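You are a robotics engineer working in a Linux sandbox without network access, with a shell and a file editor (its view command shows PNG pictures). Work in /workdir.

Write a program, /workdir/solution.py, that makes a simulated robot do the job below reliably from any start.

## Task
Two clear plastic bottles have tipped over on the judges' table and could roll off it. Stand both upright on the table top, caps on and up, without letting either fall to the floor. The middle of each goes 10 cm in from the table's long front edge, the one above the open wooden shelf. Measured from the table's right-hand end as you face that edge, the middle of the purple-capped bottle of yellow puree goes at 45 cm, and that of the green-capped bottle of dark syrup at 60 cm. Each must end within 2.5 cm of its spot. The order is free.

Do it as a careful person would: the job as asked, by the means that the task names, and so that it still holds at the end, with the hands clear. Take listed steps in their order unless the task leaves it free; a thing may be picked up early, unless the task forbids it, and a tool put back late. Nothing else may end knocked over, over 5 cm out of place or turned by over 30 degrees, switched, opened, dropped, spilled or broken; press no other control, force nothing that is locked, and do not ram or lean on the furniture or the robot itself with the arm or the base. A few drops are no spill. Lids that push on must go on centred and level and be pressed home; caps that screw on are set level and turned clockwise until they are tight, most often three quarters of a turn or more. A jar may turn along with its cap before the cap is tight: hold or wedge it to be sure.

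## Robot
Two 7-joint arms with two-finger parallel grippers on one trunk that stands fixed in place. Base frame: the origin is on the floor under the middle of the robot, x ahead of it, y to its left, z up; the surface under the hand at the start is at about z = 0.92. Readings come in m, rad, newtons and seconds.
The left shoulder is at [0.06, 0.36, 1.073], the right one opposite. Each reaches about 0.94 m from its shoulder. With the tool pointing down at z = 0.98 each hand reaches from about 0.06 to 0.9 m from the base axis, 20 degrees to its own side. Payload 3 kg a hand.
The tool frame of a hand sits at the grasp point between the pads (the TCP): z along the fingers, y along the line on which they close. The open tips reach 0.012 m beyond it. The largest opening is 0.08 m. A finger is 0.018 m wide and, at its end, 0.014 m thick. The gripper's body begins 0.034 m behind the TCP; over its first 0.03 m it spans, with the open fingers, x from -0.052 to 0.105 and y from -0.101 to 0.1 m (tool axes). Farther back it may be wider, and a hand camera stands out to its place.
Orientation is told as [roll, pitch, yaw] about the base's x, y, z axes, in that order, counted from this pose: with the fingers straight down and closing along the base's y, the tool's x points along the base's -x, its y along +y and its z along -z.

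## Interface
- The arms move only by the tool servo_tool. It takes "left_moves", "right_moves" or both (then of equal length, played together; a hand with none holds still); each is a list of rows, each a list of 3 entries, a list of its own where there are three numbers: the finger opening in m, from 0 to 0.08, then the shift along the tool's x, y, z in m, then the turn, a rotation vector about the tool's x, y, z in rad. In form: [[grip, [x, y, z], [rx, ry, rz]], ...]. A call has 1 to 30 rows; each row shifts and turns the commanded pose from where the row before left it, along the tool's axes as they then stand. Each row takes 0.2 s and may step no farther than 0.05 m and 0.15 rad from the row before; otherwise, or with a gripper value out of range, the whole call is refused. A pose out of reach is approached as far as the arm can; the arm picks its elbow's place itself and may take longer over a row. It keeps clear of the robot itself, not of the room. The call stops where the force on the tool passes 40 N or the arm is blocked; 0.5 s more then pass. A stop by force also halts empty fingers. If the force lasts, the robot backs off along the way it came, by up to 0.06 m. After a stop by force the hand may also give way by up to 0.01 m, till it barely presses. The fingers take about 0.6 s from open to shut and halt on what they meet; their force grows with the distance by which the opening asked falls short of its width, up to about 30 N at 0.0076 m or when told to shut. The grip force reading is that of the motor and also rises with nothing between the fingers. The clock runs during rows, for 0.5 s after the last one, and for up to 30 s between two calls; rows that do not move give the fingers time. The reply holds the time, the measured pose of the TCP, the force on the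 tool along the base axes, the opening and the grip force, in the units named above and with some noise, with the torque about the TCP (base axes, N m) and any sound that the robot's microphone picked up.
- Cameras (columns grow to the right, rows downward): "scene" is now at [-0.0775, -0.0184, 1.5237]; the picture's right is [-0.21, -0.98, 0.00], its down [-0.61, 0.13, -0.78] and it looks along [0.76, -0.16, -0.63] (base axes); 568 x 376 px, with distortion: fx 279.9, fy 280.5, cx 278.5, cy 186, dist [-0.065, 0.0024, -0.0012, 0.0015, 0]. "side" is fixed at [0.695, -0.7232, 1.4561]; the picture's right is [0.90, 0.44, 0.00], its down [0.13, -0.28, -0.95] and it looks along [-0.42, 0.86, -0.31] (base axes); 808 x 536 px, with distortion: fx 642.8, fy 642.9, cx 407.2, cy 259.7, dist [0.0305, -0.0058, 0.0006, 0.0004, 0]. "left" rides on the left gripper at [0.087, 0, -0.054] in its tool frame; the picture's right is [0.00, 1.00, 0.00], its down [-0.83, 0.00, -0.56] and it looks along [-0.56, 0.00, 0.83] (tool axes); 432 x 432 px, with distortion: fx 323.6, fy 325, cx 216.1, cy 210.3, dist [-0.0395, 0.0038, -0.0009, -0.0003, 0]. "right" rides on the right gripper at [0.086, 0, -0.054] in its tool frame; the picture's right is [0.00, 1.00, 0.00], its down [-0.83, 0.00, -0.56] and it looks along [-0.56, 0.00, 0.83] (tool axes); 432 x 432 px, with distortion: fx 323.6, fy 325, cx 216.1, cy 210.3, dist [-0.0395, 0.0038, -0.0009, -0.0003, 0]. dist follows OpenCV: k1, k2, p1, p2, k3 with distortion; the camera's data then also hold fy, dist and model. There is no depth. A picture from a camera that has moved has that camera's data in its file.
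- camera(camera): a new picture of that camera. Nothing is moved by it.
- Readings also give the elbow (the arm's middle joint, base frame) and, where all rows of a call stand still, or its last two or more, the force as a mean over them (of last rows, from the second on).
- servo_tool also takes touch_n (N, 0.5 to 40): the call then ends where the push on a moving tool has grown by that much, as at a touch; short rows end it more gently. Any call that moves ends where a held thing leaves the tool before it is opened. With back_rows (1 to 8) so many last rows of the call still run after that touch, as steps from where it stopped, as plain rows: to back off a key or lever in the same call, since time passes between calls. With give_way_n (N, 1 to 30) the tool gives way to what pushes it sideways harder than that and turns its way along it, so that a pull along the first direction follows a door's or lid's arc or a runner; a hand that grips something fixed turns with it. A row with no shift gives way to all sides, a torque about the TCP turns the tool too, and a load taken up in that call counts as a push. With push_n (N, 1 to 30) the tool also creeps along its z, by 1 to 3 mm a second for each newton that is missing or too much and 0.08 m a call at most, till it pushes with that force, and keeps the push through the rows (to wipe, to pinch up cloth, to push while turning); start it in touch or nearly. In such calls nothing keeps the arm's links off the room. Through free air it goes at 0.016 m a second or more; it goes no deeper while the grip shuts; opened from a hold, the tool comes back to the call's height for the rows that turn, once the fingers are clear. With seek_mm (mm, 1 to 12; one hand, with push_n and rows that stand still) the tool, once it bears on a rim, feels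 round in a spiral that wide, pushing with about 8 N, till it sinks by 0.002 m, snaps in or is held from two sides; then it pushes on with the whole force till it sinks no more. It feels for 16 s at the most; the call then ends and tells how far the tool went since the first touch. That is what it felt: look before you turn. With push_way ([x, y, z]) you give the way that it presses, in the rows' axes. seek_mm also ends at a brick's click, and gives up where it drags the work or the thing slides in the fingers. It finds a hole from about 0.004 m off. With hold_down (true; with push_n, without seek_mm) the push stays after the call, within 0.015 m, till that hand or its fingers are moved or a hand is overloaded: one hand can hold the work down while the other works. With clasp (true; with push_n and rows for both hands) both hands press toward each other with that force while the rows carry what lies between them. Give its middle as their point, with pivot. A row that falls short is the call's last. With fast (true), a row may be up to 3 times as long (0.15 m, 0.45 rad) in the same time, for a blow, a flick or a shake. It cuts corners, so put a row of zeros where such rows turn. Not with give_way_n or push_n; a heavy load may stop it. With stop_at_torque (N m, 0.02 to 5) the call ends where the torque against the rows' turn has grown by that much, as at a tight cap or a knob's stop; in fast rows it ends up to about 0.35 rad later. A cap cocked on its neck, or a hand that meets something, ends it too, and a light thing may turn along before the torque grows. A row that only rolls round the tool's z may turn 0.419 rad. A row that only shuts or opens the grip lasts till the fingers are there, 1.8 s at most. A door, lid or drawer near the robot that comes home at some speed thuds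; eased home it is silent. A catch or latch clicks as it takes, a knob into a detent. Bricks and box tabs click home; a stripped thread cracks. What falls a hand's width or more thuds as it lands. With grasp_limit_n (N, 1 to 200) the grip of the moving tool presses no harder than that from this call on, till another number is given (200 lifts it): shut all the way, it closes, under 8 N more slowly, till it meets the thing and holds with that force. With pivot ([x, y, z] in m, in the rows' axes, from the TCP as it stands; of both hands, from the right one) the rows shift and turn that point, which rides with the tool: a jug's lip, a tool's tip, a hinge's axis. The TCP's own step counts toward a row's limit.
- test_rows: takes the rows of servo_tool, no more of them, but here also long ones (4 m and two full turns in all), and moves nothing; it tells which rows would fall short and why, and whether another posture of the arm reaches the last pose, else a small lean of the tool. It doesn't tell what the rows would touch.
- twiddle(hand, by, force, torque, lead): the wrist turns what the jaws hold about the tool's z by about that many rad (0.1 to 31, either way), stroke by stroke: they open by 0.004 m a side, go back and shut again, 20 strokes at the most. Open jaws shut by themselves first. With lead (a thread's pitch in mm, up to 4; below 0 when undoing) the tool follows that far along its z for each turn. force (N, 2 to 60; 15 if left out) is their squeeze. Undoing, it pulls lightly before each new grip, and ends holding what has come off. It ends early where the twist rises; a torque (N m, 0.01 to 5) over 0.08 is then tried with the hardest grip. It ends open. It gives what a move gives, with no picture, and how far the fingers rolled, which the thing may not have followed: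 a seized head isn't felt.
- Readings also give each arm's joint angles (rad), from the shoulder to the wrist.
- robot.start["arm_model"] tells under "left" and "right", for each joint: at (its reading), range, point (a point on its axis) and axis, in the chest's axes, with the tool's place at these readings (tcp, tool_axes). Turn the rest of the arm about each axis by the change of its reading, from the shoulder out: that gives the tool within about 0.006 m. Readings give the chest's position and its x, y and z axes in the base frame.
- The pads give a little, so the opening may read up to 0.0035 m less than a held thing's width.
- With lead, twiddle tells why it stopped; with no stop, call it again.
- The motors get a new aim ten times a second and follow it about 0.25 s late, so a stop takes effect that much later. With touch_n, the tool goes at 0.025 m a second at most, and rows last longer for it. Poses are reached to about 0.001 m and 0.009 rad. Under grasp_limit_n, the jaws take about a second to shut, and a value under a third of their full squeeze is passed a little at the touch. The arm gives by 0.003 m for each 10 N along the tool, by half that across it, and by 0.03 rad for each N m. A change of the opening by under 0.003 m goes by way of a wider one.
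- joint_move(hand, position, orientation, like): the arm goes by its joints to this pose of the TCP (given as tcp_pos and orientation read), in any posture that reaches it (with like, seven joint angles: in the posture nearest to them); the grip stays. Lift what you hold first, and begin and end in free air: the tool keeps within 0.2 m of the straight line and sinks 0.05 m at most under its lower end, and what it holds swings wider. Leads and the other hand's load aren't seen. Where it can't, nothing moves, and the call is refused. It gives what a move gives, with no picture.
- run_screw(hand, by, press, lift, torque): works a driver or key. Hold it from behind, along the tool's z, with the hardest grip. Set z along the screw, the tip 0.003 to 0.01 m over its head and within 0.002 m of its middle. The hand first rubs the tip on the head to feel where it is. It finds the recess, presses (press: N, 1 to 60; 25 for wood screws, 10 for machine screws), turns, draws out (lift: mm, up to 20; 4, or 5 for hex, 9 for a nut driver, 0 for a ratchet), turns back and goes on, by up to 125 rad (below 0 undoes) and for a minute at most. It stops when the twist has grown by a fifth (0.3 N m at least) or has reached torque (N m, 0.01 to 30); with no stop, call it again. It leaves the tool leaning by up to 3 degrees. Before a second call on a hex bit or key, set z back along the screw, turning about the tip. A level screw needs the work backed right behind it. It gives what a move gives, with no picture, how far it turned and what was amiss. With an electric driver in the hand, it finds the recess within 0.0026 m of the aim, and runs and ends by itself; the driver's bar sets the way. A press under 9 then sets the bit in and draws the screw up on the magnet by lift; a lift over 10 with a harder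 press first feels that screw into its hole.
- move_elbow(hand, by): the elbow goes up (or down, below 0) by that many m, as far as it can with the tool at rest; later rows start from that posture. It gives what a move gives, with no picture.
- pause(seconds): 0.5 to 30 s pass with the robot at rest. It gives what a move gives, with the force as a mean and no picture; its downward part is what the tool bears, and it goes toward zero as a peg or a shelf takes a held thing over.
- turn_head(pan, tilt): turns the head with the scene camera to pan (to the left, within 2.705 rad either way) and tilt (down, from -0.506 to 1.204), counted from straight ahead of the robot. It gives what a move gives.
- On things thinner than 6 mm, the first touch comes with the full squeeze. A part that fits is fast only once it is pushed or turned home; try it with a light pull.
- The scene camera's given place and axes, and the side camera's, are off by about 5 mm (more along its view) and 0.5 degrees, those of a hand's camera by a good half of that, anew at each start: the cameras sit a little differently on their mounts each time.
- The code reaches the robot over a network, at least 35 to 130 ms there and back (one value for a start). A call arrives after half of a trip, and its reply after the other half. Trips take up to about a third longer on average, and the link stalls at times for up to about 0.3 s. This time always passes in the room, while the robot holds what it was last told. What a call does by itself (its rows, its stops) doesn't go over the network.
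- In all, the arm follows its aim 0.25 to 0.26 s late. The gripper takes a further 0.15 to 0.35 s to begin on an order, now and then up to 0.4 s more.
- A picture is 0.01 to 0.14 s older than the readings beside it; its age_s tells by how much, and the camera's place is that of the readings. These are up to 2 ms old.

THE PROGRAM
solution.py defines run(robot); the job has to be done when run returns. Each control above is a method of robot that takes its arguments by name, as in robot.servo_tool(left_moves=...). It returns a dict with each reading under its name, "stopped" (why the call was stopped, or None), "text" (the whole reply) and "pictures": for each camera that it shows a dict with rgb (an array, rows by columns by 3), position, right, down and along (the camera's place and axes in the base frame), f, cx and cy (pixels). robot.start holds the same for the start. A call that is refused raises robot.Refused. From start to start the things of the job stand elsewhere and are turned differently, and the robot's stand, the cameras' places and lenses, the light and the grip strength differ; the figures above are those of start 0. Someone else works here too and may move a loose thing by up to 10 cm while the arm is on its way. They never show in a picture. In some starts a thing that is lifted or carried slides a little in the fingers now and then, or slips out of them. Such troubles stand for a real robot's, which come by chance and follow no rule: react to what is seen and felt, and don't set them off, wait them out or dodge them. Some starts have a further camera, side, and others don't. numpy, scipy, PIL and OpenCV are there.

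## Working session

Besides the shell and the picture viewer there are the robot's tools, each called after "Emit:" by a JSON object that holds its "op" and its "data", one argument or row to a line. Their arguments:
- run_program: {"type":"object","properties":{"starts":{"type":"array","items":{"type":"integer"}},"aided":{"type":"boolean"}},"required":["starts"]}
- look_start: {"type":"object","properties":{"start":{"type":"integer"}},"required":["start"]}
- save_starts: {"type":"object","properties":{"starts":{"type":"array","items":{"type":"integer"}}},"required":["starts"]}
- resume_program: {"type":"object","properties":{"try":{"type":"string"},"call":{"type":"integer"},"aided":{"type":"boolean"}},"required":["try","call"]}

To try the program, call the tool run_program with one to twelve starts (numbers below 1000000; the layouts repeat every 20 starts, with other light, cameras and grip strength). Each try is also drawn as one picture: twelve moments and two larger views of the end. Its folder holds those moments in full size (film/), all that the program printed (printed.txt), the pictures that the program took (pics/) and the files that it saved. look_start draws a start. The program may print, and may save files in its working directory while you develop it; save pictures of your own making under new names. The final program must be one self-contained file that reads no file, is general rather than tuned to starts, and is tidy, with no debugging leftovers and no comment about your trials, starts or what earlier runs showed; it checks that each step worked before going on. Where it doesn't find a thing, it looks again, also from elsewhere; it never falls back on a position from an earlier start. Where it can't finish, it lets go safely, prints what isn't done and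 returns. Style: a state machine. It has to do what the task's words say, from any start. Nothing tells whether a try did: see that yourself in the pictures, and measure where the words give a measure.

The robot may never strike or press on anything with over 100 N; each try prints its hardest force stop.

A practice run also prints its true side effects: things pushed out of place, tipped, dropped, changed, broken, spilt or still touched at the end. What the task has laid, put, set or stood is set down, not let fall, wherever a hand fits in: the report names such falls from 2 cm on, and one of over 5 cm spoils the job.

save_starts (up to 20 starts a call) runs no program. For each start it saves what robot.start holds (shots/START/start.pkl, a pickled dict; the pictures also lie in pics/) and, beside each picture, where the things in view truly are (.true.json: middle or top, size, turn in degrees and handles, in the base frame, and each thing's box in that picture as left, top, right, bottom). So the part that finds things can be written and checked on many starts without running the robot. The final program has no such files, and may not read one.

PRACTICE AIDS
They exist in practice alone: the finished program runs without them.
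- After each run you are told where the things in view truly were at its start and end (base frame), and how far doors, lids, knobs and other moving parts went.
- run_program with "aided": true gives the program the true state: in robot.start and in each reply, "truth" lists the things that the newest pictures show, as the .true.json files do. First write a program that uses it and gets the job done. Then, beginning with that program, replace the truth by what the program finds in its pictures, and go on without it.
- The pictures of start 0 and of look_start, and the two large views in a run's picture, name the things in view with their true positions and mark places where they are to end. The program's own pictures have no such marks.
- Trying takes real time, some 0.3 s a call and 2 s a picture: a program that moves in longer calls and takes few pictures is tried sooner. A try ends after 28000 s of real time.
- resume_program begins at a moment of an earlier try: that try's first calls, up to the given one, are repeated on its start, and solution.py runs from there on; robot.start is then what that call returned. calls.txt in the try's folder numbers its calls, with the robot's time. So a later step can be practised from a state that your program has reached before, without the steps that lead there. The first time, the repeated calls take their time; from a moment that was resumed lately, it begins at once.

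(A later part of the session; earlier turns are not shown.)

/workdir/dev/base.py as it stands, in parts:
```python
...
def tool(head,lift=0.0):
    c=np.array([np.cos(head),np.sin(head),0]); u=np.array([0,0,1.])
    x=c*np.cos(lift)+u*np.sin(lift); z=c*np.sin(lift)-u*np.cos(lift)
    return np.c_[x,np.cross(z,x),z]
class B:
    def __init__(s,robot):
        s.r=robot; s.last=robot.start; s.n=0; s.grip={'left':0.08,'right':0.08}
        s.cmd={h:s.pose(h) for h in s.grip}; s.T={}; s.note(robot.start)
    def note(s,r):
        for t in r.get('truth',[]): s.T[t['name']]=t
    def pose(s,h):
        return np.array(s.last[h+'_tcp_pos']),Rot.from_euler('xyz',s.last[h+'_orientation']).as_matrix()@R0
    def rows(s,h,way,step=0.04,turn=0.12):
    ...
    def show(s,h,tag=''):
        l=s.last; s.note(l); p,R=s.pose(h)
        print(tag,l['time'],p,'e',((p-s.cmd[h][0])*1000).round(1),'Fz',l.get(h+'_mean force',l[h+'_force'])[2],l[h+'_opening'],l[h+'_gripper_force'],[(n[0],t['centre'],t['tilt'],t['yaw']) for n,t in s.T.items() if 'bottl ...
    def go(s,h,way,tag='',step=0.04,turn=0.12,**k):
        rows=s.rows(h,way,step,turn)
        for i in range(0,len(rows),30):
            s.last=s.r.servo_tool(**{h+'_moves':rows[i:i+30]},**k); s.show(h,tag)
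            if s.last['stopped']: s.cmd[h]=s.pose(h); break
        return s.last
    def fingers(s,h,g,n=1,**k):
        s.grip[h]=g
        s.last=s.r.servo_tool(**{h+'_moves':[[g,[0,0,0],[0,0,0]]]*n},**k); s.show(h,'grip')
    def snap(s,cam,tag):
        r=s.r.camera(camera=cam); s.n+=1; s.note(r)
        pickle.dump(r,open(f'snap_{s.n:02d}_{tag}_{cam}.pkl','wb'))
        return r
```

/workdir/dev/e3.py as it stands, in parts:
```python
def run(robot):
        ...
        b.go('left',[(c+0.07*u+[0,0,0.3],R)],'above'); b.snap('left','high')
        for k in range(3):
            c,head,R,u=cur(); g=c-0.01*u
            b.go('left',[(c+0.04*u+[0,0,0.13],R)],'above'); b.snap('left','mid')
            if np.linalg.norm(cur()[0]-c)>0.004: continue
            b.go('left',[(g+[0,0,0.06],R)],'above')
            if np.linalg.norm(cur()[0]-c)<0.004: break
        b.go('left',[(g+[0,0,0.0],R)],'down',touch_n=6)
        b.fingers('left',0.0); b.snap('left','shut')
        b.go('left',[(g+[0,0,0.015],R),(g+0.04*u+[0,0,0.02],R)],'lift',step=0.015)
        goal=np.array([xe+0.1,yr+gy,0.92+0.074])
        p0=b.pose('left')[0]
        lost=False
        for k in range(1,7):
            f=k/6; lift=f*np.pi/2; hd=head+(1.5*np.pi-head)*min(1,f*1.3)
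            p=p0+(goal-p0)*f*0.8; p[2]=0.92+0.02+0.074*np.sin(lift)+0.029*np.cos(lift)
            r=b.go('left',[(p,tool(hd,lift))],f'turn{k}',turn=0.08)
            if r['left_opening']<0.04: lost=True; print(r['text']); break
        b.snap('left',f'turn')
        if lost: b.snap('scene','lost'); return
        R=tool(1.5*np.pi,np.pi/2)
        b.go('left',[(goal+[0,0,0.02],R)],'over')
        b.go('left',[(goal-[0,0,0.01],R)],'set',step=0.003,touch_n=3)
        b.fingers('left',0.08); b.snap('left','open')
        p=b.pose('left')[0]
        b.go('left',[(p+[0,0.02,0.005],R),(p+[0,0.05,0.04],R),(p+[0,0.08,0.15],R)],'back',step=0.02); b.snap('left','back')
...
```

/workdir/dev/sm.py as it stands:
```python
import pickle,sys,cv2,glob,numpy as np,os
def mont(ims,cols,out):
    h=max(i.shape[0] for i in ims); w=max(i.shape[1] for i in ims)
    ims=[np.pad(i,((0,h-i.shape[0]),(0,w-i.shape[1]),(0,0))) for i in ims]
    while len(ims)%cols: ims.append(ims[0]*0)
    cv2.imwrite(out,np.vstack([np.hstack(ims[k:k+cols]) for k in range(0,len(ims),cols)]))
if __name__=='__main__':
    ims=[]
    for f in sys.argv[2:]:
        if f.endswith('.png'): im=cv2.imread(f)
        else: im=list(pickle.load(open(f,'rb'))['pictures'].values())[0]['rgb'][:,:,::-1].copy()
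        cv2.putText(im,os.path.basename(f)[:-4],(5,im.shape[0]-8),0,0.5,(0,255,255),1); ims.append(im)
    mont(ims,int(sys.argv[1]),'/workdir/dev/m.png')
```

```bash
cd /workdir; sed -n 3,22p runs/004_start6/printed.txt | sed "s/, ('s'[^)]*)//" | cut -c1-230; R=runs/004_start6; python3 dev/sm.py 4 $R/snap_0[4-7]*
```

```text
above 5.7 [0.396 0.006 1.25 ] e [-0.8  2.2  1. ] Fz -0.4 0.0802 0.1 [('p', [0.467, 0.004, 0.949], 90, -90.0)]  []
above 7.5 [0.428 0.004 1.079] e [ 1.2 -0.4  0.4] Fz -0.3 0.0802 0.1 [('p', [0.467, 0.004, 0.949], 90, -90.0)]  []
above 8.8 [0.477 0.004 1.008] e [-0.3  0.2 -0.5] Fz 0.4 0.0802 0.0 [('p', [0.467, 0.004, 0.949], 90, -90.0)]  []
down 11.8 [0.477 0.006 0.949] e [-0.4  2.3 -0.2] Fz 0.4 0.0802 0.0 [('p', [0.467, 0.004, 0.949], 90, -90.0)]  []
grip 13.7 [0.476 0.006 0.949] e [-0.5  2.3 -0.1] Fz 0.11 0.056 34.2 [('p', [0.467, 0.006, 0.948], 90, -89.0)]  []
lift 15.4 [0.436 0.004 0.968] e [-0.7  0.1 -0.8] Fz -2.6 0.056 33.9 [('p', [0.427, 0.004, 0.968], 90, -89.0)]  []
turn1 17.2 [ 0.433 -0.023  0.987] e [ 0.2  0.2 -0.2] Fz -3.4 0.056 34.2 [('p', [0.424, -0.026, 0.989], 75, -108.0)]  []
turn2 19.0 [ 0.429 -0.052  1.003] e [ 0.1 -1.7  1. ] Fz -2.4 0.056 33.6 [('p', [0.423, -0.057, 1.008], 60, -107.0)]  []
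turn3 20.8 [ 0.426 -0.078  1.013] e [ 0.2 -0.6  0.4] Fz -2.2 0.056 33.8 [('p', [0.422, -0.084, 1.02], 45, -96.0)]  []
turn4 22.6 [ 0.421 -0.105  1.018] e [-1.2  0.1 -0.6] Fz -2.2 0.056 34.6 [('p', [0.42, -0.11, 1.026], 30, -81.0)]  []
turn5 24.2 [ 0.419 -0.132  1.02 ] e [ 0.1 -0.4  1.2] Fz -2.2 0.0561 33.6 [('p', [0.419, -0.135, 1.029], 15, -71.0)]  []
turn6 25.6 [ 0.415 -0.158  1.015] e [-0.6  0.8  0.9] Fz -2.9 0.0561 33.5 [('p', [0.415, -0.159, 1.024], 1, -72.0)]  []
over 26.6 [ 0.409 -0.2    1.015] e [-1.  -0.3  0.8] Fz -3.1 0.0561 33.6 [('p', [0.409, -0.201, 1.025], 1, -72.0)]  []
set 29.0 [ 0.409 -0.201  0.995] e [-0.7 -0.6 10.6] Fz 0.2 0.0561 33.4 [('p', [0.409, -0.201, 1.004], 1, -72.0)] stopped in row 9 (left hand): the force on the tool changed by as much as was asked; the commanded pose now lies on th
grip 30.2 [ 0.408 -0.2    0.994] e [-1.1  0.3 -0.2] Fz -0.29 0.08 0.1 [('p', [0.397, -0.197, 1.004], 1, -65.0)]  []
back 33.1 [ 0.41  -0.121  1.144] e [ 1.7 -0.8  0. ] Fz -1.1 0.08 0.1 [('p', [0.228, -0.08, 0.719], 130, -148.0)]  ['heard: thud']
home 37.6 [0.41  0.001 1.296] e [2.3 0.9 1.7] Fz -0.2 0.08 0.0 [('p', [0.203, -0.365, 0.029], 90, -102.0)]  ['heard: thud, thud, thud']
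above 39.0 [0.425 0.14  1.252] e [ 3.9 -0.4  2.5] Fz 0.9 0.08 0.1 [('p', [0.203, -0.365, 0.029], 90, -102.0)]  []
above 40.6 [0.451 0.143 1.083] e [-0.2  0.3  4.3] Fz 0.5 0.08 0.0 [('p', [0.203, -0.365, 0.029], 90, -102.0)]  []
above 41.9 [0.502 0.147 1.012] e [ 0.7 -0.2  3.4] Fz -0.5 0.08 0.1 [('p', [0.203, -0.365, 0.029], 90, -102.0)]  []
```

View /workdir/dev/m.png

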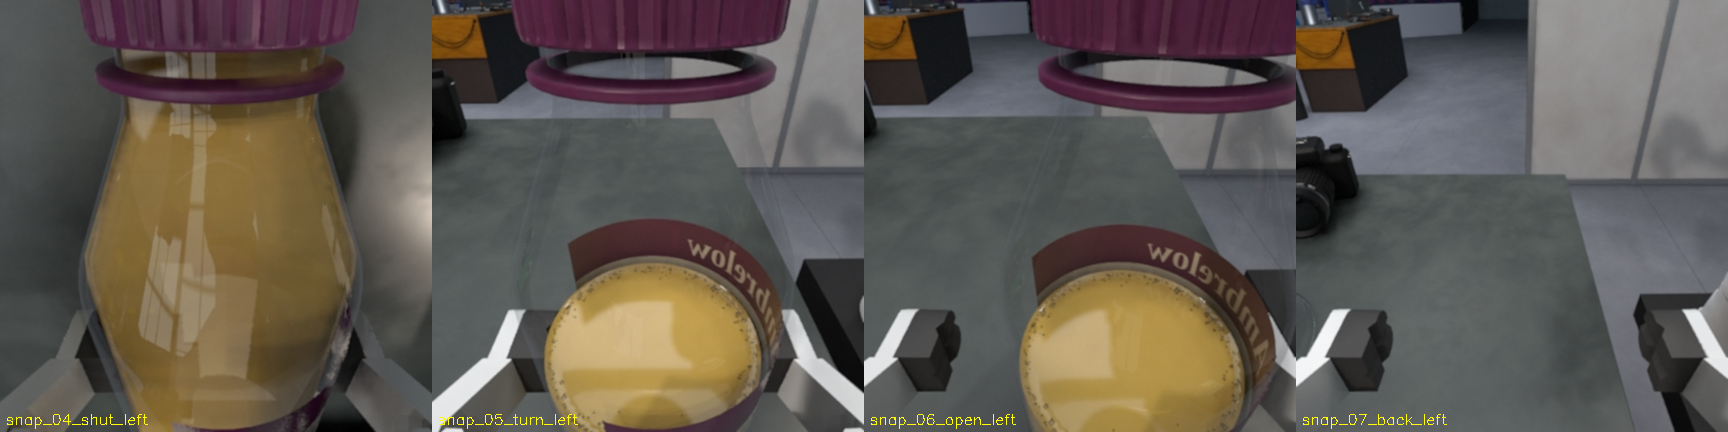

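```bash
cd /workdir; sed -n 20,23p runs/004_start6/calls.txt; cat > dev/e2.py <<'E'
def tr(r): return [(t['centre'],t['tilt'],t['yaw']) for t in r['truth'] if 'puree' in t['name']]
def run(robot):
    b=B(robot); print(tr(robot.start))
    for g in (0.052,0.056,0.060,0.064,0.068,0.074,0.08):
        r=robot.servo_tool(left_moves=[[g,[0,0,0],[0,0,0]]]*3)
        print(g,r['left_opening'],r['left_gripper_force'],r.get('left_mean force'),tr(r))
    b.snap('left','o')
E
cat dev/base.py dev/e2.py > solution.py
```

```text
20 26.6 s servo_tool
21 29.0 s servo_tool
22 30.2 s servo_tool
23 30.3 s camera
```

Emit:
{"op": "resume_program", "data": {
  "try": "runs/004_start6",
  "call": 21,
  "aided": true
}}

```text
start 6: the program ran to its end; ended at 38 s after 8 calls; force stops 0; side effects: none; picture: runs/005_start6/film.png
truly, at the start (base frame, m): puree bottle middle [0.467, 0.004, 0.949], turned -90.0 degrees; table front edge top [0.435, 0.33, 0.92], turned -90.0 degrees; syrup bottle middle [0.491, 0.146, 0.949], turned -85.0 degrees; wide-knob glass cloche middle [0.691, 0.284, 1.126], turned -90.0 degrees
truly, at the end (base frame, m): puree bottle middle [0.409, -0.2, 1.004], turned -72.0 degrees; table front edge top [0.435, 0.33, 0.92], turned -90.0 degrees; syrup bottle middle [0.491, 0.146, 0.949], turned -85.0 degrees; lid middle [0.409, -0.2, 1.083], turned -72.0 degrees; round-knob glass cloche middle [0.718, -0.246, 1.05], turned -90.0 degrees; lid middle [0.412, 0.14, 0.949], turned -85.0 degrees; mist diffuser middle [0.665, 0.089, 1.034], turned -90.0 degrees; diffuser cover middle [0.665, 0.089, 1.055], turned -90.0 degrees
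truly, parts that move: second mist switch turns from 0 (shut) to 50 (open) degrees: 50 at the start, 50 to 50 on the way, 50 at the end; first mist switch turns from 0 (shut) to 50 (open) degrees: 50 at the start, 50 to 50 on the way, 50 at the end
[([0.409, -0.201, 1.004], 0, -72.0)]
0.052 0.0563 17.1 [-0.01, 0.1, -0.19] [([0.409, -0.201, 1.004], 0, -72.0)]
0.056 0.0564 33.7 [-0.37, 0.26, -0.11] [([0.409, -0.201, 1.004], 0, -72.0)]
0.06 0.0601 0.0 [-0.02, 0.23, -0.07] [([0.409, -0.2, 1.004], 0, -72.0)]
0.064 0.0644 0.2 [-0.05, 0.05, 0.0] [([0.409, -0.2, 1.004], 0, -72.0)]
0.068 0.0683 0.0 [0.31, 0.1, -0.11] [([0.409, -0.2, 1.004], 0, -72.0)]
0.074 0.0742 0.0 [0.24, 0.0, -0.08] [([0.409, -0.2, 1.004], 0, -72.0)]
0.08 0.0801 0.0 [0.01, -0.14, 0.02] [([0.409, -0.2, 1.004], 0, -72.0)]
```

```bash
cd /workdir; cat > dev/e2.py <<'E'
def tr(r): return [(t['centre'],t['tilt'],t['yaw']) for t in r['truth'] if 'puree' in t['name']]
def run(robot):
    b=B(robot); print(tr(robot.start))
    for k in range(6):
      for g in (0.08,0.0):
        r=robot.servo_tool(left_moves=[[g,[0,0,0],[0,0,0]]])
        print(g,r['left_opening'],r['left_gripper_force'],r.get('left_mean force'),tr(r))
E
cat dev/base.py dev/e2.py > solution.py
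```

```text
(no output)
```

Emit:
{"op": "resume_program", "data": {
  "try": "runs/004_start6",
  "call": 21,
  "aided": true
}}

```text
start 6: the program ran to its end; ended at 47 s after 12 calls; force stops 0; side effects: puree bottle is still touched; picture: runs/006_start6/film.png
truly, at the start (base frame, m): puree bottle middle [0.467, 0.004, 0.949], turned -90.0 degrees; table front edge top [0.435, 0.33, 0.92], turned -90.0 degrees; syrup bottle middle [0.491, 0.146, 0.949], turned -85.0 degrees; wide-knob glass cloche middle [0.691, 0.284, 1.126], turned -90.0 degrees
truly, at the end (base frame, m): puree bottle middle [0.409, -0.204, 1.004], turned -63.0 degrees; table front edge top [0.435, 0.33, 0.92], turned -90.0 degrees; syrup bottle middle [0.491, 0.146, 0.949], turned -85.0 degrees; lid middle [0.408, -0.204, 1.084], turned -63.0 degrees; round-knob glass cloche middle [0.718, -0.246, 1.05], turned -90.0 degrees; lid middle [0.412, 0.14, 0.949], turned -85.0 degrees; mist diffuser middle [0.665, 0.089, 1.034], turned -90.0 degrees; diffuser cover middle [0.665, 0.089, 1.055], turned -90.0 degrees
[([0.409, -0.201, 1.004], 0, -72.0)]
0.08 0.0799 0.1 [0.09, 0.04, -0.04] [([0.409, -0.2, 1.004], 0, -72.0)]
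0.0 0.0562 34.3 [0.0, 0.2, -0.1] [([0.409, -0.2, 1.004], 0, -72.0)]
0.08 0.0798 0.1 [-0.1, 0.15, -0.06] [([0.409, -0.2, 1.004], 0, -72.0)]
0.0 0.0563 33.9 [0.09, -0.22, 0.03] [([0.409, -0.2, 1.004], 0, -72.0)]
0.08 0.0803 0.1 [0.12, -0.32, 0.32] [([0.409, -0.2, 1.004], 0, -72.0)]
0.0 0.0564 33.4 [0.17, -0.05, 0.09] [([0.409, -0.2, 1.004], 0, -73.0)]
0.08 0.08 0.1 [0.07, -0.11, -0.13] [([0.42, -0.204, 1.004], 0, -64.0)]
0.0 0.0572 34.3 [0.17, -0.02, 0.3] [([0.409, -0.204, 1.004], 0, -66.0)]
0.08 0.0802 0.1 [0.15, 0.06, -0.16] [([0.42, -0.205, 1.004], 0, -63.0)]
0.0 0.0571 33.7 [0.04, 0.14, 0.08] [([0.409, -0.205, 1.004], 0, -64.0)]
0.08 0.0803 0.0 [-0.09, -0.01, 0.1] [([0.413, -0.204, 1.004], 0, -63.0)]
0.0 0.0573 33.9 [0.03, 0.02, 0.2] [([0.409, -0.204, 1.004], 0, -63.0)]
```

```bash
cd /workdir; cat > dev/e2.py <<'E'
def tr(r): return [(np.array(t['centre']),t['tilt'],t['yaw']) for t in r['truth'] if 'puree' in t['name']][0]
def run(robot):
    b=B(robot); b.show=lambda *a:None
    rng=np.random.default_rng(1)
    b.fingers('left',0.08)
    for lim in (10,14,18,22,26,200):
        out=[];ops=[]
        for k in range(24):
            c=tr(b.last)[0]
            hd=np.radians(270+rng.uniform(-10,10)); R=tool(hd,np.pi/2)
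            b.go('left',[(np.array([c[0],c[1],0.994+rng.uniform(-0.004,0.004)])+R@[0,rng.uniform(-.002,.002),rng.uniform(-.002,.002)],R)],step=0.01,turn=0.05)
            b.fingers('left',0.0,grasp_limit_n=lim); o=b.last['left_opening']; f=b.last['left_gripper_force']; c=tr(b.last)[0]
            b.fingers('left',0.08); d=np.linalg.norm(tr(b.last)[0]-c)*1000
            ops.append((o,f))
            if d>3:
                out.append((k,o,round(d)))
                for j in range(6):
                    b.fingers('left',0.0,grasp_limit_n=5); o=b.last['left_opening']; c=tr(b.last)[0]
                    b.fingers('left',0.08); d=np.linalg.norm(tr(b.last)[0]-c)*1000
                    out.append(('re',o,round(d)))
                    if d<3: break
            if tr(b.last)[1]>10: print('fell',out); return
        print(lim,np.mean(ops,0).round(4).tolist(),np.std(ops,0).round(5).tolist(),out)
E
cat dev/base.py dev/e2.py > solution.py
```

```text
(no output)
```

Emit:
{"op": "resume_program", "data": {
  "try": "runs/004_start6",
  "call": 21,
  "aided": true
}}

```text
start 6: the program ran to its end; ended at 719 s after 459 calls; force stops 0; side effects: none; picture: runs/007_start6/film.png
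truly, at the start (base frame, m): puree bottle middle [0.467, 0.004, 0.949], turned -90.0 degrees; table front edge top [0.435, 0.33, 0.92], turned -90.0 degrees; syrup bottle middle [0.491, 0.146, 0.949], turned -85.0 degrees; wide-knob glass cloche middle [0.691, 0.284, 1.126], turned -90.0 degrees
truly, at the end (base frame, m): puree bottle middle [0.361, -0.202, 1.004], turned -56.0 degrees; table front edge top [0.435, 0.33, 0.92], turned -90.0 degrees; syrup bottle middle [0.491, 0.146, 0.949], turned -85.0 degrees; lid middle [0.361, -0.202, 1.083], turned -56.0 degrees; lid middle [0.412, 0.14, 0.949], turned -85.0 degrees; round-knob glass cloche middle [0.718, -0.246, 1.05], turned -90.0 degrees; mist diffuser middle [0.665, 0.089, 1.034], turned -90.0 degrees; diffuser cover middle [0.665, 0.089, 1.055], turned -90.0 degrees
10 [0.0567, 9.8083] [0.00055, 0.98316] []
14 [0.0568, 13.5667] [0.00058, 0.4038] []
18 [0.0567, 17.1875] [0.00054, 0.53643] []
22 [0.0568, 20.3375] [0.00069, 0.4733] [(0, 0.0558, 12), ('re', 0.0565, 0), (4, 0.0563, 10), ('re', 0.0574, 1), (21, 0.0577, 12), ('re', 0.0571, 0)]
26 [0.0568, 23.6833] [0.00053, 0.38152] [(5, 0.0561, 13), ('re', 0.0576, 11), ('re', 0.0576, 11), ('re', 0.0577, 10), ('re', 0.0577, 11), ('re', 0.0576, 0)]
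200 [0.057, 33.9667] [0.00037, 0.3171] [(0, 0.0573, 12), ('re', 0.0571, 0), (2, 0.057, 11), ('re', 0.0575, 11), ('re', 0.0576, 11), ('re', 0.0578, 0), (8, 0.0567, 13), ('re', 0.0577, 0)]
```

```bash
cd /workdir; for i in 1 2 3 4 5 6 7 8; do echo -n "$i: "; grep -E "^(corner|down)" runs/004_start$i/printed.txt | grep -o "\[('p'.*)\]" | tr -d ' ' | tr '\n' ' '; echo; done
python3 - <<'E'
s=open('/workdir/dev/base.py').read()
s=s.replace("        print(tag,l['time']","        log(tag,l['time']").replace("class B:","def log(*a):\n    print(*a,file=open('log.txt','a'))\nclass B:")
open('/workdir/dev/base.py','w').write(s)
s=open('/workdir/dev/e3.py').read()
s=s.replace("b.fingers('left',0.0);","b.fingers('left',0.0,grasp_limit_n=13);").replace("print(r['text'])","log(r['text']); print('LOST')")
open('/workdir/dev/e3.py','w').write(s)
E
cat dev/base.py dev/e3.py > solution.py
```

```text
1: [('p',[0.367,-0.046,0.949],90,-90.0),('s',[0.391,0.096,0.949],90,-85.0)] [('p',[0.367,-0.046,0.949],90,-90.0),('s',[0.391,0.096,0.949],90,-85.0)] [('p',[0.31,-0.251,1.004],0,-71.0),('s',[0.391,0.096,0.949],90,-85.0)] 
2: [('p',[0.417,-0.046,0.949],90,-90.0),('s',[0.441,0.096,0.949],90,-85.0)] [('p',[0.417,-0.046,0.949],90,-90.0),('s',[0.441,0.096,0.949],90,-85.0)] [('p',[0.36,-0.25,1.004],0,-72.0),('s',[0.441,0.096,0.949],90,-85.0)] 
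3: [('p',[0.467,0.003,0.949],90,-90.0),('s',[0.491,0.147,0.949],90,-85.0)] [('p',[0.467,0.003,0.949],90,-90.0),('s',[0.491,0.147,0.949],90,-85.0)] [('p',[0.409,-0.201,1.004],0,-72.0),('s',[0.491,0.147,0.949],90,-85.0)] 
4: [('p',[0.417,0.004,0.949],90,-90.0),('s',[0.441,0.146,0.949],90,-85.0)] [('p',[0.417,0.004,0.949],90,-90.0),('s',[0.441,0.146,0.949],90,-85.0)] [('p',[0.359,-0.201,1.004],0,-71.0),('s',[0.441,0.146,0.949],90,-85.0)] 
5: [('p',[0.417,0.054,0.949],90,-90.0),('s',[0.441,0.196,0.949],90,-85.0)] [('p',[0.417,0.054,0.949],90,-90.0),('s',[0.441,0.196,0.949],90,-85.0)] [('p',[0.36,-0.151,1.004],0,-71.0),('s',[0.441,0.196,0.949],90,-85.0)] 
6: [('p',[0.467,0.004,0.949],90,-90.0),('s',[0.491,0.146,0.949],90,-85.0)] [('p',[0.467,0.004,0.949],90,-90.0),('s',[0.491,0.146,0.949],90,-85.0)] [('p',[0.203,-0.365,0.029],90,-102.0),('s',[0.491,0.146,0.949],90,-85.0)] 
7: [('p',[0.367,0.004,0.949],90,-90.0),('s',[0.391,0.146,0.949],90,-85.0)] [('p',[0.367,0.004,0.949],90,-90.0),('s',[0.391,0.146,0.949],90,-85.0)] [('p',[0.31,-0.2,1.004],0,-72.0),('s',[0.391,0.146,0.949],90,-85.0)] 
8: [('p',[0.467,0.004,0.949],90,-90.0),('s',[0.491,0.146,0.949],90,-85.0)] [('p',[0.467,0.004,0.949],90,-90.0),('s',[0.491,0.146,0.949],90,-85.0)] [('p',[0.41,-0.201,1.004],0,-71.0),('s',[0.491,0.146,0.949],90,-85.0)] 
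```

Emit:
{"op": "run_program", "data": {
  "starts": [9,10,11,12,13,14,15,16,17,18,19],
  "aided": true
}}

```text
start 9: the program ran to its end; ended at 74 s after 50 calls; force stops 0; side effects: none; picture: runs/008_start9/film.png
truly, at the start (base frame, m): puree bottle middle [0.417, 0.003, 0.949], turned -90.0 degrees; table front edge top [0.385, 0.33, 0.92], turned -90.0 degrees; syrup bottle middle [0.441, 0.147, 0.949], turned -85.0 degrees; wide-knob glass cloche middle [0.641, 0.284, 1.126], turned -90.0 degrees; diffuser cover middle [0.615, 0.089, 1.055], turned -90.0 degrees
truly, at the end (base frame, m): puree bottle middle [0.36, -0.201, 1.004], turned -75.0 degrees; table front edge top [0.385, 0.33, 0.92], turned -90.0 degrees; syrup bottle middle [0.36, -0.048, 1.004], turned -14.0 degrees; lid middle [0.36, -0.048, 1.083], turned -14.0 degrees; diffuser cover middle [0.615, 0.089, 1.055], turned -90.0 degrees; wide-knob glass cloche middle [0.641, 0.284, 1.126], turned -90.0 degrees; diffuser cover middle [0.617, 0.259, 1.055], turned -90.0 degrees; second mist switch middle [0.537, 0.08, 0.97], turned to 50.0 degrees (shut 0.0, open 50.0); mist diffuser middle [0.615, 0.089, 1.034], turned -90.0 degrees; first mist switch middle [0.537, 0.28, 0.97], turned to 50.0 degrees (shut 0.0, open 50.0); mist diffuser middle [0.617, 0.259, 1.034], turned -90.0 degrees; lid middle [0.36, -0.201, 1.083], turned -75.0 degrees; aroma glass middle [0.614, 0.341, 1.044], turned -90.0 degrees; black vapour stand middle [0.646, 0.18, 0.963], turned -90.0 degrees; aroma glass middle [0.699, 0.26, 1.044], turned -90.0 degrees; aroma glass middle [0.663, 0.343, 1.044], turned -90.0 degrees
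truly, parts that move: second mist switch turns from 0 (shut) to 50 (open) degrees: 50 at the start, 50 to 50 on the way, 50 at the end; first mist switch turns from 0 (shut) to 50 (open) degrees: 50 at the start, 50 to 50 on the way, 50 at the end

start 10: the program ran to its end; ended at 73 s after 50 calls; force stops 0; side effects: none; picture: runs/008_start10/film.png
truly, at the start (base frame, m): puree bottle middle [0.467, 0.004, 0.949], turned -90.0 degrees; table front edge top [0.435, 0.33, 0.92], turned -90.0 degrees; syrup bottle middle [0.491, 0.146, 0.949], turned -85.0 degrees; round-knob glass cloche middle [0.718, -0.246, 1.05], turned -90.0 degrees
truly, at the end (base frame, m): puree bottle middle [0.41, -0.2, 1.004], turned -75.0 degrees; table front edge top [0.435, 0.33, 0.92], turned -90.0 degrees; syrup bottle middle [0.411, -0.051, 1.004], turned -14.0 degrees; lid middle [0.411, -0.051, 1.083], turned -14.0 degrees; diffuser cover middle [0.665, 0.089, 1.055], turned -90.0 degrees; wide-knob glass cloche middle [0.691, 0.284, 1.126], turned -90.0 degrees; diffuser cover middle [0.667, 0.259, 1.055], turned -90.0 degrees; mist diffuser middle [0.665, 0.089, 1.034], turned -90.0 degrees; mist diffuser middle [0.667, 0.259, 1.034], turned -90.0 degrees; aroma glass middle [0.664, 0.341, 1.044], turned -90.0 degrees; lid middle [0.41, -0.2, 1.083], turned -75.0 degrees; black vapour stand middle [0.696, 0.18, 0.963], turned -90.0 degrees; aroma glass middle [0.749, 0.26, 1.044], turned -90.0 degrees; aroma glass middle [0.713, 0.343, 1.044], turned -90.0 degrees; black photo camera middle [0.547, -0.518, 0.976], turned -165.0 degrees
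truly, parts that move: second mist switch turns from 0 (shut) to 50 (open) degrees: 50 at the start, 50 to 50 on the way, 50 at the end; first mist switch turns from 0 (shut) to 50 (open) degrees: 50 at the start, 50 to 50 on the way, 50 at the end

start 11: the program ran to its end; ended at 76 s after 50 calls; force stops 0; side effects: none; picture: runs/008_start11/film.png
truly, at the start (base frame, m): puree bottle middle [0.467, 0.053, 0.949], turned -90.0 degrees; table front edge top [0.435, 0.38, 0.92], turned -90.0 degrees; syrup bottle middle [0.491, 0.197, 0.949], turned -85.0 degrees; wide-knob glass cloche middle [0.691, 0.334, 1.126], turned -90.0 degrees; diffuser cover middle [0.667, 0.309, 1.055], turned -90.0 degrees; diffuser cover middle [0.665, 0.139, 1.055], turned -90.0 degrees; mist diffuser middle [0.667, 0.309, 1.034], turned -90.0 degrees; mist diffuser middle [0.665, 0.139, 1.034], turned -90.0 degrees; aroma glass middle [0.664, 0.391, 1.044], turned -90.0 degrees; second mist switch middle [0.587, 0.13, 0.97], turned to 50.0 degrees (shut 0.0, open 50.0); first mist switch middle [0.587, 0.33, 0.97], turned to 50.0 degrees (shut 0.0, open 50.0); lid middle [0.412, 0.19, 0.949], turned -85.0 degrees; aroma glass middle [0.749, 0.31, 1.044], turned -90.0 degrees; aroma glass middle [0.713, 0.393, 1.044], turned -90.0 degrees
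truly, at the end (base frame, m): puree bottle middle [0.411, -0.149, 1.004], turned -75.0 degrees; table front edge top [0.435, 0.38, 0.92], turned -90.0 degrees; syrup bottle middle [0.41, 0.0, 1.004], turned -15.0 degrees; lid middle [0.41, 0.0, 1.083], turned -15.0 degrees; diffuser cover middle [0.665, 0.139, 1.055], turned -90.0 degrees; wide-knob glass cloche middle [0.691, 0.334, 1.126], turned -90.0 degrees; diffuser cover middle [0.667, 0.309, 1.055], turned -90.0 degrees; mist diffuser middle [0.665, 0.139, 1.034], turned -90.0 degrees; first mist switch middle [0.587, 0.33, 0.97], turned to 50.0 degrees (shut 0.0, open 50.0); mist diffuser middle [0.667, 0.309, 1.034], turned -90.0 degrees; lid middle [0.411, -0.149, 1.083], turned -75.0 degrees; aroma glass middle [0.664, 0.391, 1.044], turned -90.0 degrees; black vapour stand middle [0.696, 0.23, 0.963], turned -90.0 degrees; aroma glass middle [0.749, 0.31, 1.044], turned -90.0 degrees; aroma glass middle [0.713, 0.393, 1.044], turned -90.0 degrees
truly, parts that move: second mist switch turns from 0 (shut) to 50 (open) degrees: 50 at the start, 50 to 50 on the way, 50 at the end; first mist switch turns from 0 (shut) to 50 (open) degrees: 50 at the start, 50 to 50 on the way, 50 at the end

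start 12: the program ran to its end; ended at 72 s after 50 calls; force stops 0; side effects: none; picture: runs/008_start12/film.png
truly, at the start (base frame, m): puree bottle middle [0.367, 0.053, 0.949], turned -90.0 degrees; table front edge top [0.335, 0.38, 0.92], turned -90.0 degrees; syrup bottle middle [0.391, 0.197, 0.949], turned -85.0 degrees; round-knob glass cloche middle [0.618, -0.196, 1.05], turned -90.0 degrees; wide-knob glass cloche middle [0.591, 0.334, 1.126], turned -90.0 degrees; diffuser cover middle [0.565, 0.139, 1.055], turned -90.0 degrees; diffuser cover middle [0.567, 0.309, 1.055], turned -90.0 degrees; mist diffuser middle [0.565, 0.139, 1.034], turned -90.0 degrees; mist diffuser middle [0.567, 0.309, 1.034], turned -90.0 degrees; aroma glass middle [0.564, 0.391, 1.044], turned -90.0 degrees; aroma glass middle [0.649, 0.31, 1.044], turned -90.0 degrees
truly, at the end (base frame, m): puree bottle middle [0.31, -0.151, 1.004], turned -74.0 degrees; table front edge top [0.335, 0.38, 0.92], turned -90.0 degrees; syrup bottle middle [0.31, -0.001, 1.004], turned -15.0 degrees; lid middle [0.31, -0.001, 1.083], turned -15.0 degrees; diffuser cover middle [0.565, 0.139, 1.055], turned -90.0 degrees; wide-knob glass cloche middle [0.591, 0.334, 1.126], turned -90.0 degrees; diffuser cover middle [0.567, 0.309, 1.055], turned -90.0 degrees; mist diffuser middle [0.565, 0.139, 1.034], turned -90.0 degrees; mist diffuser middle [0.567, 0.309, 1.034], turned -90.0 degrees; lid middle [0.31, -0.151, 1.083], turned -74.0 degrees; aroma glass middle [0.564, 0.391, 1.044], turned -90.0 degrees; black vapour stand middle [0.596, 0.23, 0.963], turned -90.0 degrees; aroma glass middle [0.649, 0.31, 1.044], turned -90.0 degrees; aroma glass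 middle [0.613, 0.393, 1.044], turned -90.0 degrees
truly, parts that move: second mist switch turns from 0 (shut) to 50 (open) degrees: 50 at the start, 50 to 50 on the way, 50 at the end; first mist switch turns from 0 (shut) to 50 (open) degrees: 50 at the start, 50 to 50 on the way, 50 at the end

start 13: the program ran to its end; ended at 74 s after 50 calls; force stops 0; side effects: none; picture: runs/008_start13/film.png
truly, at the start (base frame, m): puree bottle middle [0.367, 0.054, 0.949], turned -90.0 degrees; table front edge top [0.335, 0.38, 0.92], turned -90.0 degrees; syrup bottle middle [0.391, 0.196, 0.949], turned -85.0 degrees; wide-knob glass cloche middle [0.591, 0.334, 1.126], turned -90.0 degrees; diffuser cover middle [0.567, 0.309, 1.055], turned -90.0 degrees; diffuser cover middle [0.565, 0.139, 1.055], turned -90.0 degrees
truly, at the end (base frame, m): puree bottle middle [0.309, -0.15, 1.004], turned -75.0 degrees; table front edge top [0.335, 0.38, 0.92], turned -90.0 degrees; syrup bottle middle [0.311, 0.0, 1.004], turned -15.0 degrees; lid middle [0.311, 0.0, 1.083], turned -15.0 degrees; diffuser cover middle [0.565, 0.139, 1.055], turned -90.0 degrees; wide-knob glass cloche middle [0.591, 0.334, 1.126], turned -90.0 degrees; diffuser cover middle [0.567, 0.309, 1.055], turned -90.0 degrees; mist diffuser middle [0.565, 0.139, 1.034], turned -90.0 degrees; mist diffuser middle [0.567, 0.309, 1.034], turned -90.0 degrees; lid middle [0.309, -0.15, 1.083], turned -75.0 degrees; aroma glass middle [0.564, 0.391, 1.044], turned -90.0 degrees; black vapour stand middle [0.596, 0.23, 0.963], turned -90.0 degrees; aroma glass middle [0.649, 0.31, 1.044], turned -90.0 degrees; aroma glass middle [0.613, 0.393, 1.044], turned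 -90.0 degrees
truly, parts that move: second mist switch turns from 0 (shut) to 50 (open) degrees: 50 at the start, 50 to 50 on the way, 50 at the end; first mist switch turns from 0 (shut) to 50 (open) degrees: 50 at the start, 50 to 50 on the way, 50 at the end

start 14: the program ran to its end; ended at 70 s after 50 calls; force stops 0; side effects: none; picture: runs/008_start14/film.png
truly, at the start (base frame, m): puree bottle middle [0.467, 0.054, 0.949], turned -90.0 degrees; table front edge top [0.435, 0.38, 0.92], turned -90.0 degrees; syrup bottle middle [0.491, 0.196, 0.949], turned -85.0 degrees; wide-knob glass cloche middle [0.691, 0.334, 1.126], turned -90.0 degrees; diffuser cover middle [0.667, 0.309, 1.055], turned -90.0 degrees; diffuser cover middle [0.665, 0.139, 1.055], turned -90.0 degrees
truly, at the end (base frame, m): puree bottle middle [0.409, -0.15, 1.004], turned -73.0 degrees; table front edge top [0.435, 0.38, 0.92], turned -90.0 degrees; syrup bottle middle [0.41, -0.002, 1.004], turned -15.0 degrees; lid middle [0.41, -0.002, 1.083], turned -15.0 degrees; diffuser cover middle [0.665, 0.139, 1.055], turned -90.0 degrees; wide-knob glass cloche middle [0.691, 0.334, 1.126], turned -90.0 degrees; diffuser cover middle [0.667, 0.309, 1.055], turned -90.0 degrees; second mist switch middle [0.587, 0.13, 0.97], turned to 50.0 degrees (shut 0.0, open 50.0); mist diffuser middle [0.665, 0.139, 1.034], turned -90.0 degrees; first mist switch middle [0.587, 0.33, 0.97], turned to 50.0 degrees (shut 0.0, open 50.0); mist diffuser middle [0.667, 0.309, 1.034], turned -90.0 degrees; lid middle [0.409, -0.15, 1.083], turned -73.0 degrees; aroma glass middle [0.664, 0.391, 1.044], turned -90.0 degrees; black vapour stand middle [0.696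, 0.23, 0.963], turned -90.0 degrees; aroma glass middle [0.749, 0.31, 1.044], turned -90.0 degrees; aroma glass middle [0.713, 0.393, 1.044], turned -90.0 degrees
truly, parts that move: second mist switch turns from 0 (shut) to 50 (open) degrees: 50 at the start, 50 to 50 on the way, 50 at the end; first mist switch turns from 0 (shut) to 50 (open) degrees: 50 at the start, 50 to 50 on the way, 50 at the end

start 15: the program ran to its end; ended at 73 s after 50 calls; force stops 0; side effects: none; picture: runs/008_start15/film.png
truly, at the start (base frame, m): puree bottle middle [0.417, 0.054, 0.949], turned -90.0 degrees; table front edge top [0.385, 0.38, 0.92], turned -90.0 degrees; syrup bottle middle [0.441, 0.196, 0.949], turned -85.0 degrees; wide-knob glass cloche middle [0.641, 0.334, 1.126], turned -90.0 degrees; diffuser cover middle [0.617, 0.309, 1.055], turned -90.0 degrees; diffuser cover middle [0.615, 0.139, 1.055], turned -90.0 degrees; aroma glass middle [0.614, 0.391, 1.044], turned -90.0 degrees; mist diffuser middle [0.617, 0.309, 1.034], turned -90.0 degrees; round-knob glass cloche middle [0.668, -0.196, 1.05], turned -90.0 degrees; mist diffuser middle [0.615, 0.139, 1.034], turned -90.0 degrees; aroma glass middle [0.663, 0.393, 1.044], turned -90.0 degrees; first mist switch middle [0.537, 0.33, 0.97], turned to 50.0 degrees (shut 0.0, open 50.0); aroma glass middle [0.699, 0.31, 1.044], turned -90.0 degrees; aroma glass middle [0.699, 0.359, 1.044], turned -90.0 degrees; second mist switch middle [0.537, 0.13, 0.97], turned to 50.0 degrees (shut 0.0, open 50.0); lid middle [0.362, 0.19, 0.949], turned -85.0 degrees
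truly, at the end (base frame, m): puree bottle middle [0.348, -0.147, 1.004], turned -70.0 degrees; table front edge top [0.385, 0.38, 0.92], turned -90.0 degrees; syrup bottle middle [0.36, 0.0, 1.004], turned -15.0 degrees; lid middle [0.36, 0.0, 1.083], turned -15.0 degrees; diffuser cover middle [0.615, 0.139, 1.055], turned -90.0 degrees; wide-knob glass cloche middle [0.641, 0.334, 1.126], turned -90.0 degrees; diffuser cover middle [0.617, 0.309, 1.055], turned -90.0 degrees; mist diffuser middle [0.615, 0.139, 1.034], turned -90.0 degrees; first mist switch middle [0.537, 0.33, 0.97], turned to 50.0 degrees (shut 0.0, open 50.0); mist diffuser middle [0.617, 0.309, 1.034], turned -90.0 degrees; lid middle [0.348, -0.147, 1.083], turned -70.0 degrees; aroma glass middle [0.614, 0.391, 1.044], turned -90.0 degrees; black vapour stand middle [0.646, 0.23, 0.963], turned -90.0 degrees; aroma glass middle [0.699, 0.31, 1.044], turned -90.0 degrees; aroma glass middle [0.663, 0.393, 1.044], turned -90.0 degrees
truly, parts that move: first mist switch turns from 0 (shut) to 50 (open) degrees: 50 at the start, 50 to 50 on the way, 50 at the end; second mist switch turns from 0 (shut) to 50 (open) degrees: 50 at the start, 50 to 50 on the way, 50 at the end

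start 16: the program ran to its end; ended at 71 s after 50 calls; force stops 0; side effects: none; picture: runs/008_start16/film.png
truly, at the start (base frame, m): puree bottle middle [0.417, -0.047, 0.949], turned -90.0 degrees; table front edge top [0.385, 0.28, 0.92], turned -90.0 degrees; syrup bottle middle [0.441, 0.1, 0.949], turned -85.0 degrees; wide-knob glass cloche middle [0.641, 0.234, 1.126], turned -90.0 degrees; diffuser cover middle [0.615, 0.039, 1.055], turned -90.0 degrees; diffuser cover middle [0.617, 0.209, 1.055], turned -90.0 degrees
truly, at the end (base frame, m): puree bottle middle [0.36, -0.251, 1.004], turned -74.0 degrees; table front edge top [0.385, 0.28, 0.92], turned -90.0 degrees; syrup bottle middle [0.36, -0.097, 1.004], turned -8.0 degrees; lid middle [0.36, -0.097, 1.083], turned -8.0 degrees; diffuser cover middle [0.615, 0.039, 1.055], turned -90.0 degrees; wide-knob glass cloche middle [0.641, 0.234, 1.126], turned -90.0 degrees; diffuser cover middle [0.617, 0.209, 1.055], turned -90.0 degrees; second mist switch middle [0.537, 0.03, 0.97], turned to 50.0 degrees (shut 0.0, open 50.0); mist diffuser middle [0.615, 0.039, 1.034], turned -90.0 degrees; first mist switch middle [0.537, 0.23, 0.97], turned to 50.0 degrees (shut 0.0, open 50.0); mist diffuser middle [0.617, 0.209, 1.034], turned -90.0 degrees; lid middle [0.36, -0.251, 1.083], turned -74.0 degrees; aroma glass middle [0.614, 0.291, 1.044], turned -90.0 degrees; black vapour stand middle [0.646, 0.13, 0.963], turned -90.0 degrees; aroma glass middle [0.699, 0.21, 1.044], turned -90.0 degrees; aroma glass middle [0.663, 0.293, 1.044], turned -90.0 degrees
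truly, parts that move: second mist switch turns from 0 (shut) to 50 (open) degrees: 50 at the start, 50 to 50 on the way, 50 at the end; first mist switch turns from 0 (shut) to 50 (open) degrees: 50 at the start, 50 to 50 on the way, 50 at the end

start 17: the program ran to its end; ended at 76 s after 50 calls; force stops 0; side effects: none; picture: runs/008_start17/film.png
truly, at the start (base frame, m): puree bottle middle [0.417, 0.003, 0.949], turned -90.0 degrees; table front edge top [0.385, 0.33, 0.92], turned -90.0 degrees; syrup bottle middle [0.441, 0.146, 0.949], turned -85.0 degrees; wide-knob glass cloche middle [0.641, 0.284, 1.126], turned -90.0 degrees; diffuser cover middle [0.615, 0.089, 1.055], turned -90.0 degrees; diffuser cover middle [0.617, 0.259, 1.055], turned -90.0 degrees; round-knob glass cloche middle [0.668, -0.246, 1.05], turned -90.0 degrees; mist diffuser middle [0.615, 0.089, 1.034], turned -90.0 degrees; mist diffuser middle [0.617, 0.259, 1.034], turned -90.0 degrees; second mist switch middle [0.537, 0.08, 0.97], turned to 50.0 degrees (shut 0.0, open 50.0); aroma glass middle [0.614, 0.341, 1.044], turned -90.0 degrees; aroma glass middle [0.699, 0.26, 1.044], turned -90.0 degrees; first mist switch middle [0.537, 0.28, 0.97], turned to 50.0 degrees (shut 0.0, open 50.0); lid middle [0.362, 0.139, 0.949], turned -85.0 degrees
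truly, at the end (base frame, m): puree bottle middle [0.36, -0.2, 1.004], turned -73.0 degrees; table front edge top [0.385, 0.33, 0.92], turned -90.0 degrees; syrup bottle middle [0.36, -0.05, 1.004], turned -15.0 degrees; lid middle [0.36, -0.05, 1.083], turned -15.0 degrees; diffuser cover middle [0.615, 0.089, 1.055], turned -90.0 degrees; wide-knob glass cloche middle [0.641, 0.284, 1.126], turned -90.0 degrees; diffuser cover middle [0.617, 0.259, 1.055], turned -90.0 degrees; mist diffuser middle [0.615, 0.089, 1.034], turned -90.0 degrees; mist diffuser middle [0.617, 0.259, 1.034], turned -90.0 degrees; lid middle [0.36, -0.2, 1.083], turned -73.0 degrees; aroma glass middle [0.614, 0.341, 1.044], turned -90.0 degrees; black vapour stand middle [0.646, 0.18, 0.963], turned -90.0 degrees; aroma glass middle [0.699, 0.26, 1.044], turned -90.0 degrees; aroma glass middle [0.663, 0.343, 1.044], turned -90.0 degrees
truly, parts that move: second mist switch turns from 0 (shut) to 50 (open) degrees: 50 at the start, 50 to 50 on the way, 50 at the end; first mist switch turns from 0 (shut) to 50 (open) degrees: 50 at the start, 50 to 50 on the way, 50 at the end

start 18: the program ran to its end; ended at 74 s after 50 calls; force stops 0; side effects: none; picture: runs/008_start18/film.png
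truly, at the start (base frame, m): puree bottle middle [0.467, 0.004, 0.949], turned -90.0 degrees; table front edge top [0.435, 0.33, 0.92], turned -90.0 degrees; syrup bottle middle [0.491, 0.146, 0.949], turned -85.0 degrees; wide-knob glass cloche middle [0.691, 0.284, 1.126], turned -90.0 degrees; diffuser cover middle [0.667, 0.259, 1.055], turned -90.0 degrees; diffuser cover middle [0.665, 0.089, 1.055], turned -90.0 degrees
truly, at the end (base frame, m): puree bottle middle [0.41, -0.201, 1.004], turned -75.0 degrees; table front edge top [0.435, 0.33, 0.92], turned -90.0 degrees; syrup bottle middle [0.409, -0.05, 1.004], turned -15.0 degrees; lid middle [0.409, -0.05, 1.083], turned -15.0 degrees; diffuser cover middle [0.665, 0.089, 1.055], turned -90.0 degrees; wide-knob glass cloche middle [0.691, 0.284, 1.126], turned -90.0 degrees; diffuser cover middle [0.667, 0.259, 1.055], turned -90.0 degrees; mist diffuser middle [0.665, 0.089, 1.034], turned -90.0 degrees; mist diffuser middle [0.667, 0.259, 1.034], turned -90.0 degrees; lid middle [0.41, -0.201, 1.083], turned -75.0 degrees; aroma glass middle [0.664, 0.341, 1.044], turned -90.0 degrees; black photo camera middle [0.534, -0.518, 0.976], turned -165.0 degrees; black vapour stand middle [0.696, 0.18, 0.963], turned -90.0 degrees; aroma glass middle [0.749, 0.26, 1.044], turned -90.0 degrees; aroma glass middle [0.713, 0.343, 1.044], turned -90.0 degrees
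truly, parts that move: second mist switch turns from 0 (shut) to 50 (open) degrees: 50 at the start, 50 to 50 on the way, 50 at the end; first mist switch turns from 0 (shut) to 50 (open) degrees: 50 at the start, 50 to 50 on the way, 50 at the end

start 19: the program ran to its end; ended at 74 s after 50 calls; force stops 0; side effects: none; picture: runs/008_start19/film.png
truly, at the start (base frame, m): puree bottle middle [0.467, 0.004, 0.949], turned -90.0 degrees; table front edge top [0.435, 0.33, 0.92], turned -90.0 degrees; syrup bottle middle [0.491, 0.146, 0.949], turned -85.0 degrees; wide-knob glass cloche middle [0.691, 0.284, 1.126], turned -90.0 degrees; diffuser cover middle [0.665, 0.089, 1.055], turned -90.0 degrees; diffuser cover middle [0.667, 0.259, 1.055], turned -90.0 degrees; mist diffuser middle [0.665, 0.089, 1.034], turned -90.0 degrees; second mist switch middle [0.587, 0.08, 0.97], turned to 50.0 degrees (shut 0.0, open 50.0); lid middle [0.412, 0.14, 0.949], turned -85.0 degrees; mist diffuser middle [0.667, 0.259, 1.034], turned -90.0 degrees; round-knob glass cloche middle [0.718, -0.246, 1.05], turned -90.0 degrees
truly, at the end (base frame, m): puree bottle middle [0.41, -0.2, 1.004], turned -72.0 degrees; table front edge top [0.435, 0.33, 0.92], turned -90.0 degrees; syrup bottle middle [0.409, -0.05, 1.004], turned -15.0 degrees; lid middle [0.409, -0.05, 1.083], turned -15.0 degrees; diffuser cover middle [0.665, 0.089, 1.055], turned -90.0 degrees; wide-knob glass cloche middle [0.691, 0.284, 1.126], turned -90.0 degrees; diffuser cover middle [0.667, 0.259, 1.055], turned -90.0 degrees; mist diffuser middle [0.665, 0.089, 1.034], turned -90.0 degrees; mist diffuser middle [0.667, 0.259, 1.034], turned -90.0 degrees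; lid middle [0.41, -0.2, 1.083], turned -72.0 degrees; aroma glass middle [0.664, 0.341, 1.044], turned -90.0 degrees; black vapour stand middle [0.696, 0.18, 0.963], turned -90.0 degrees; aroma glass middle [0.749, 0.26, 1.044], turned -90.0 degrees; aroma glass middle [0.713, 0.343, 1.044], turned -90.0 degrees; black photo camera middle [0.549, -0.518, 0.976], turned -165.0 degrees
truly, parts that move: second mist switch turns from 0 (shut) to 50 (open) degrees: 50 at the start, 50 to 50 on the way, 50 at the end; first mist switch turns from 0 (shut) to 50 (open) degrees: 50 at the start, 50 to 50 on the way, 50 at the end
```

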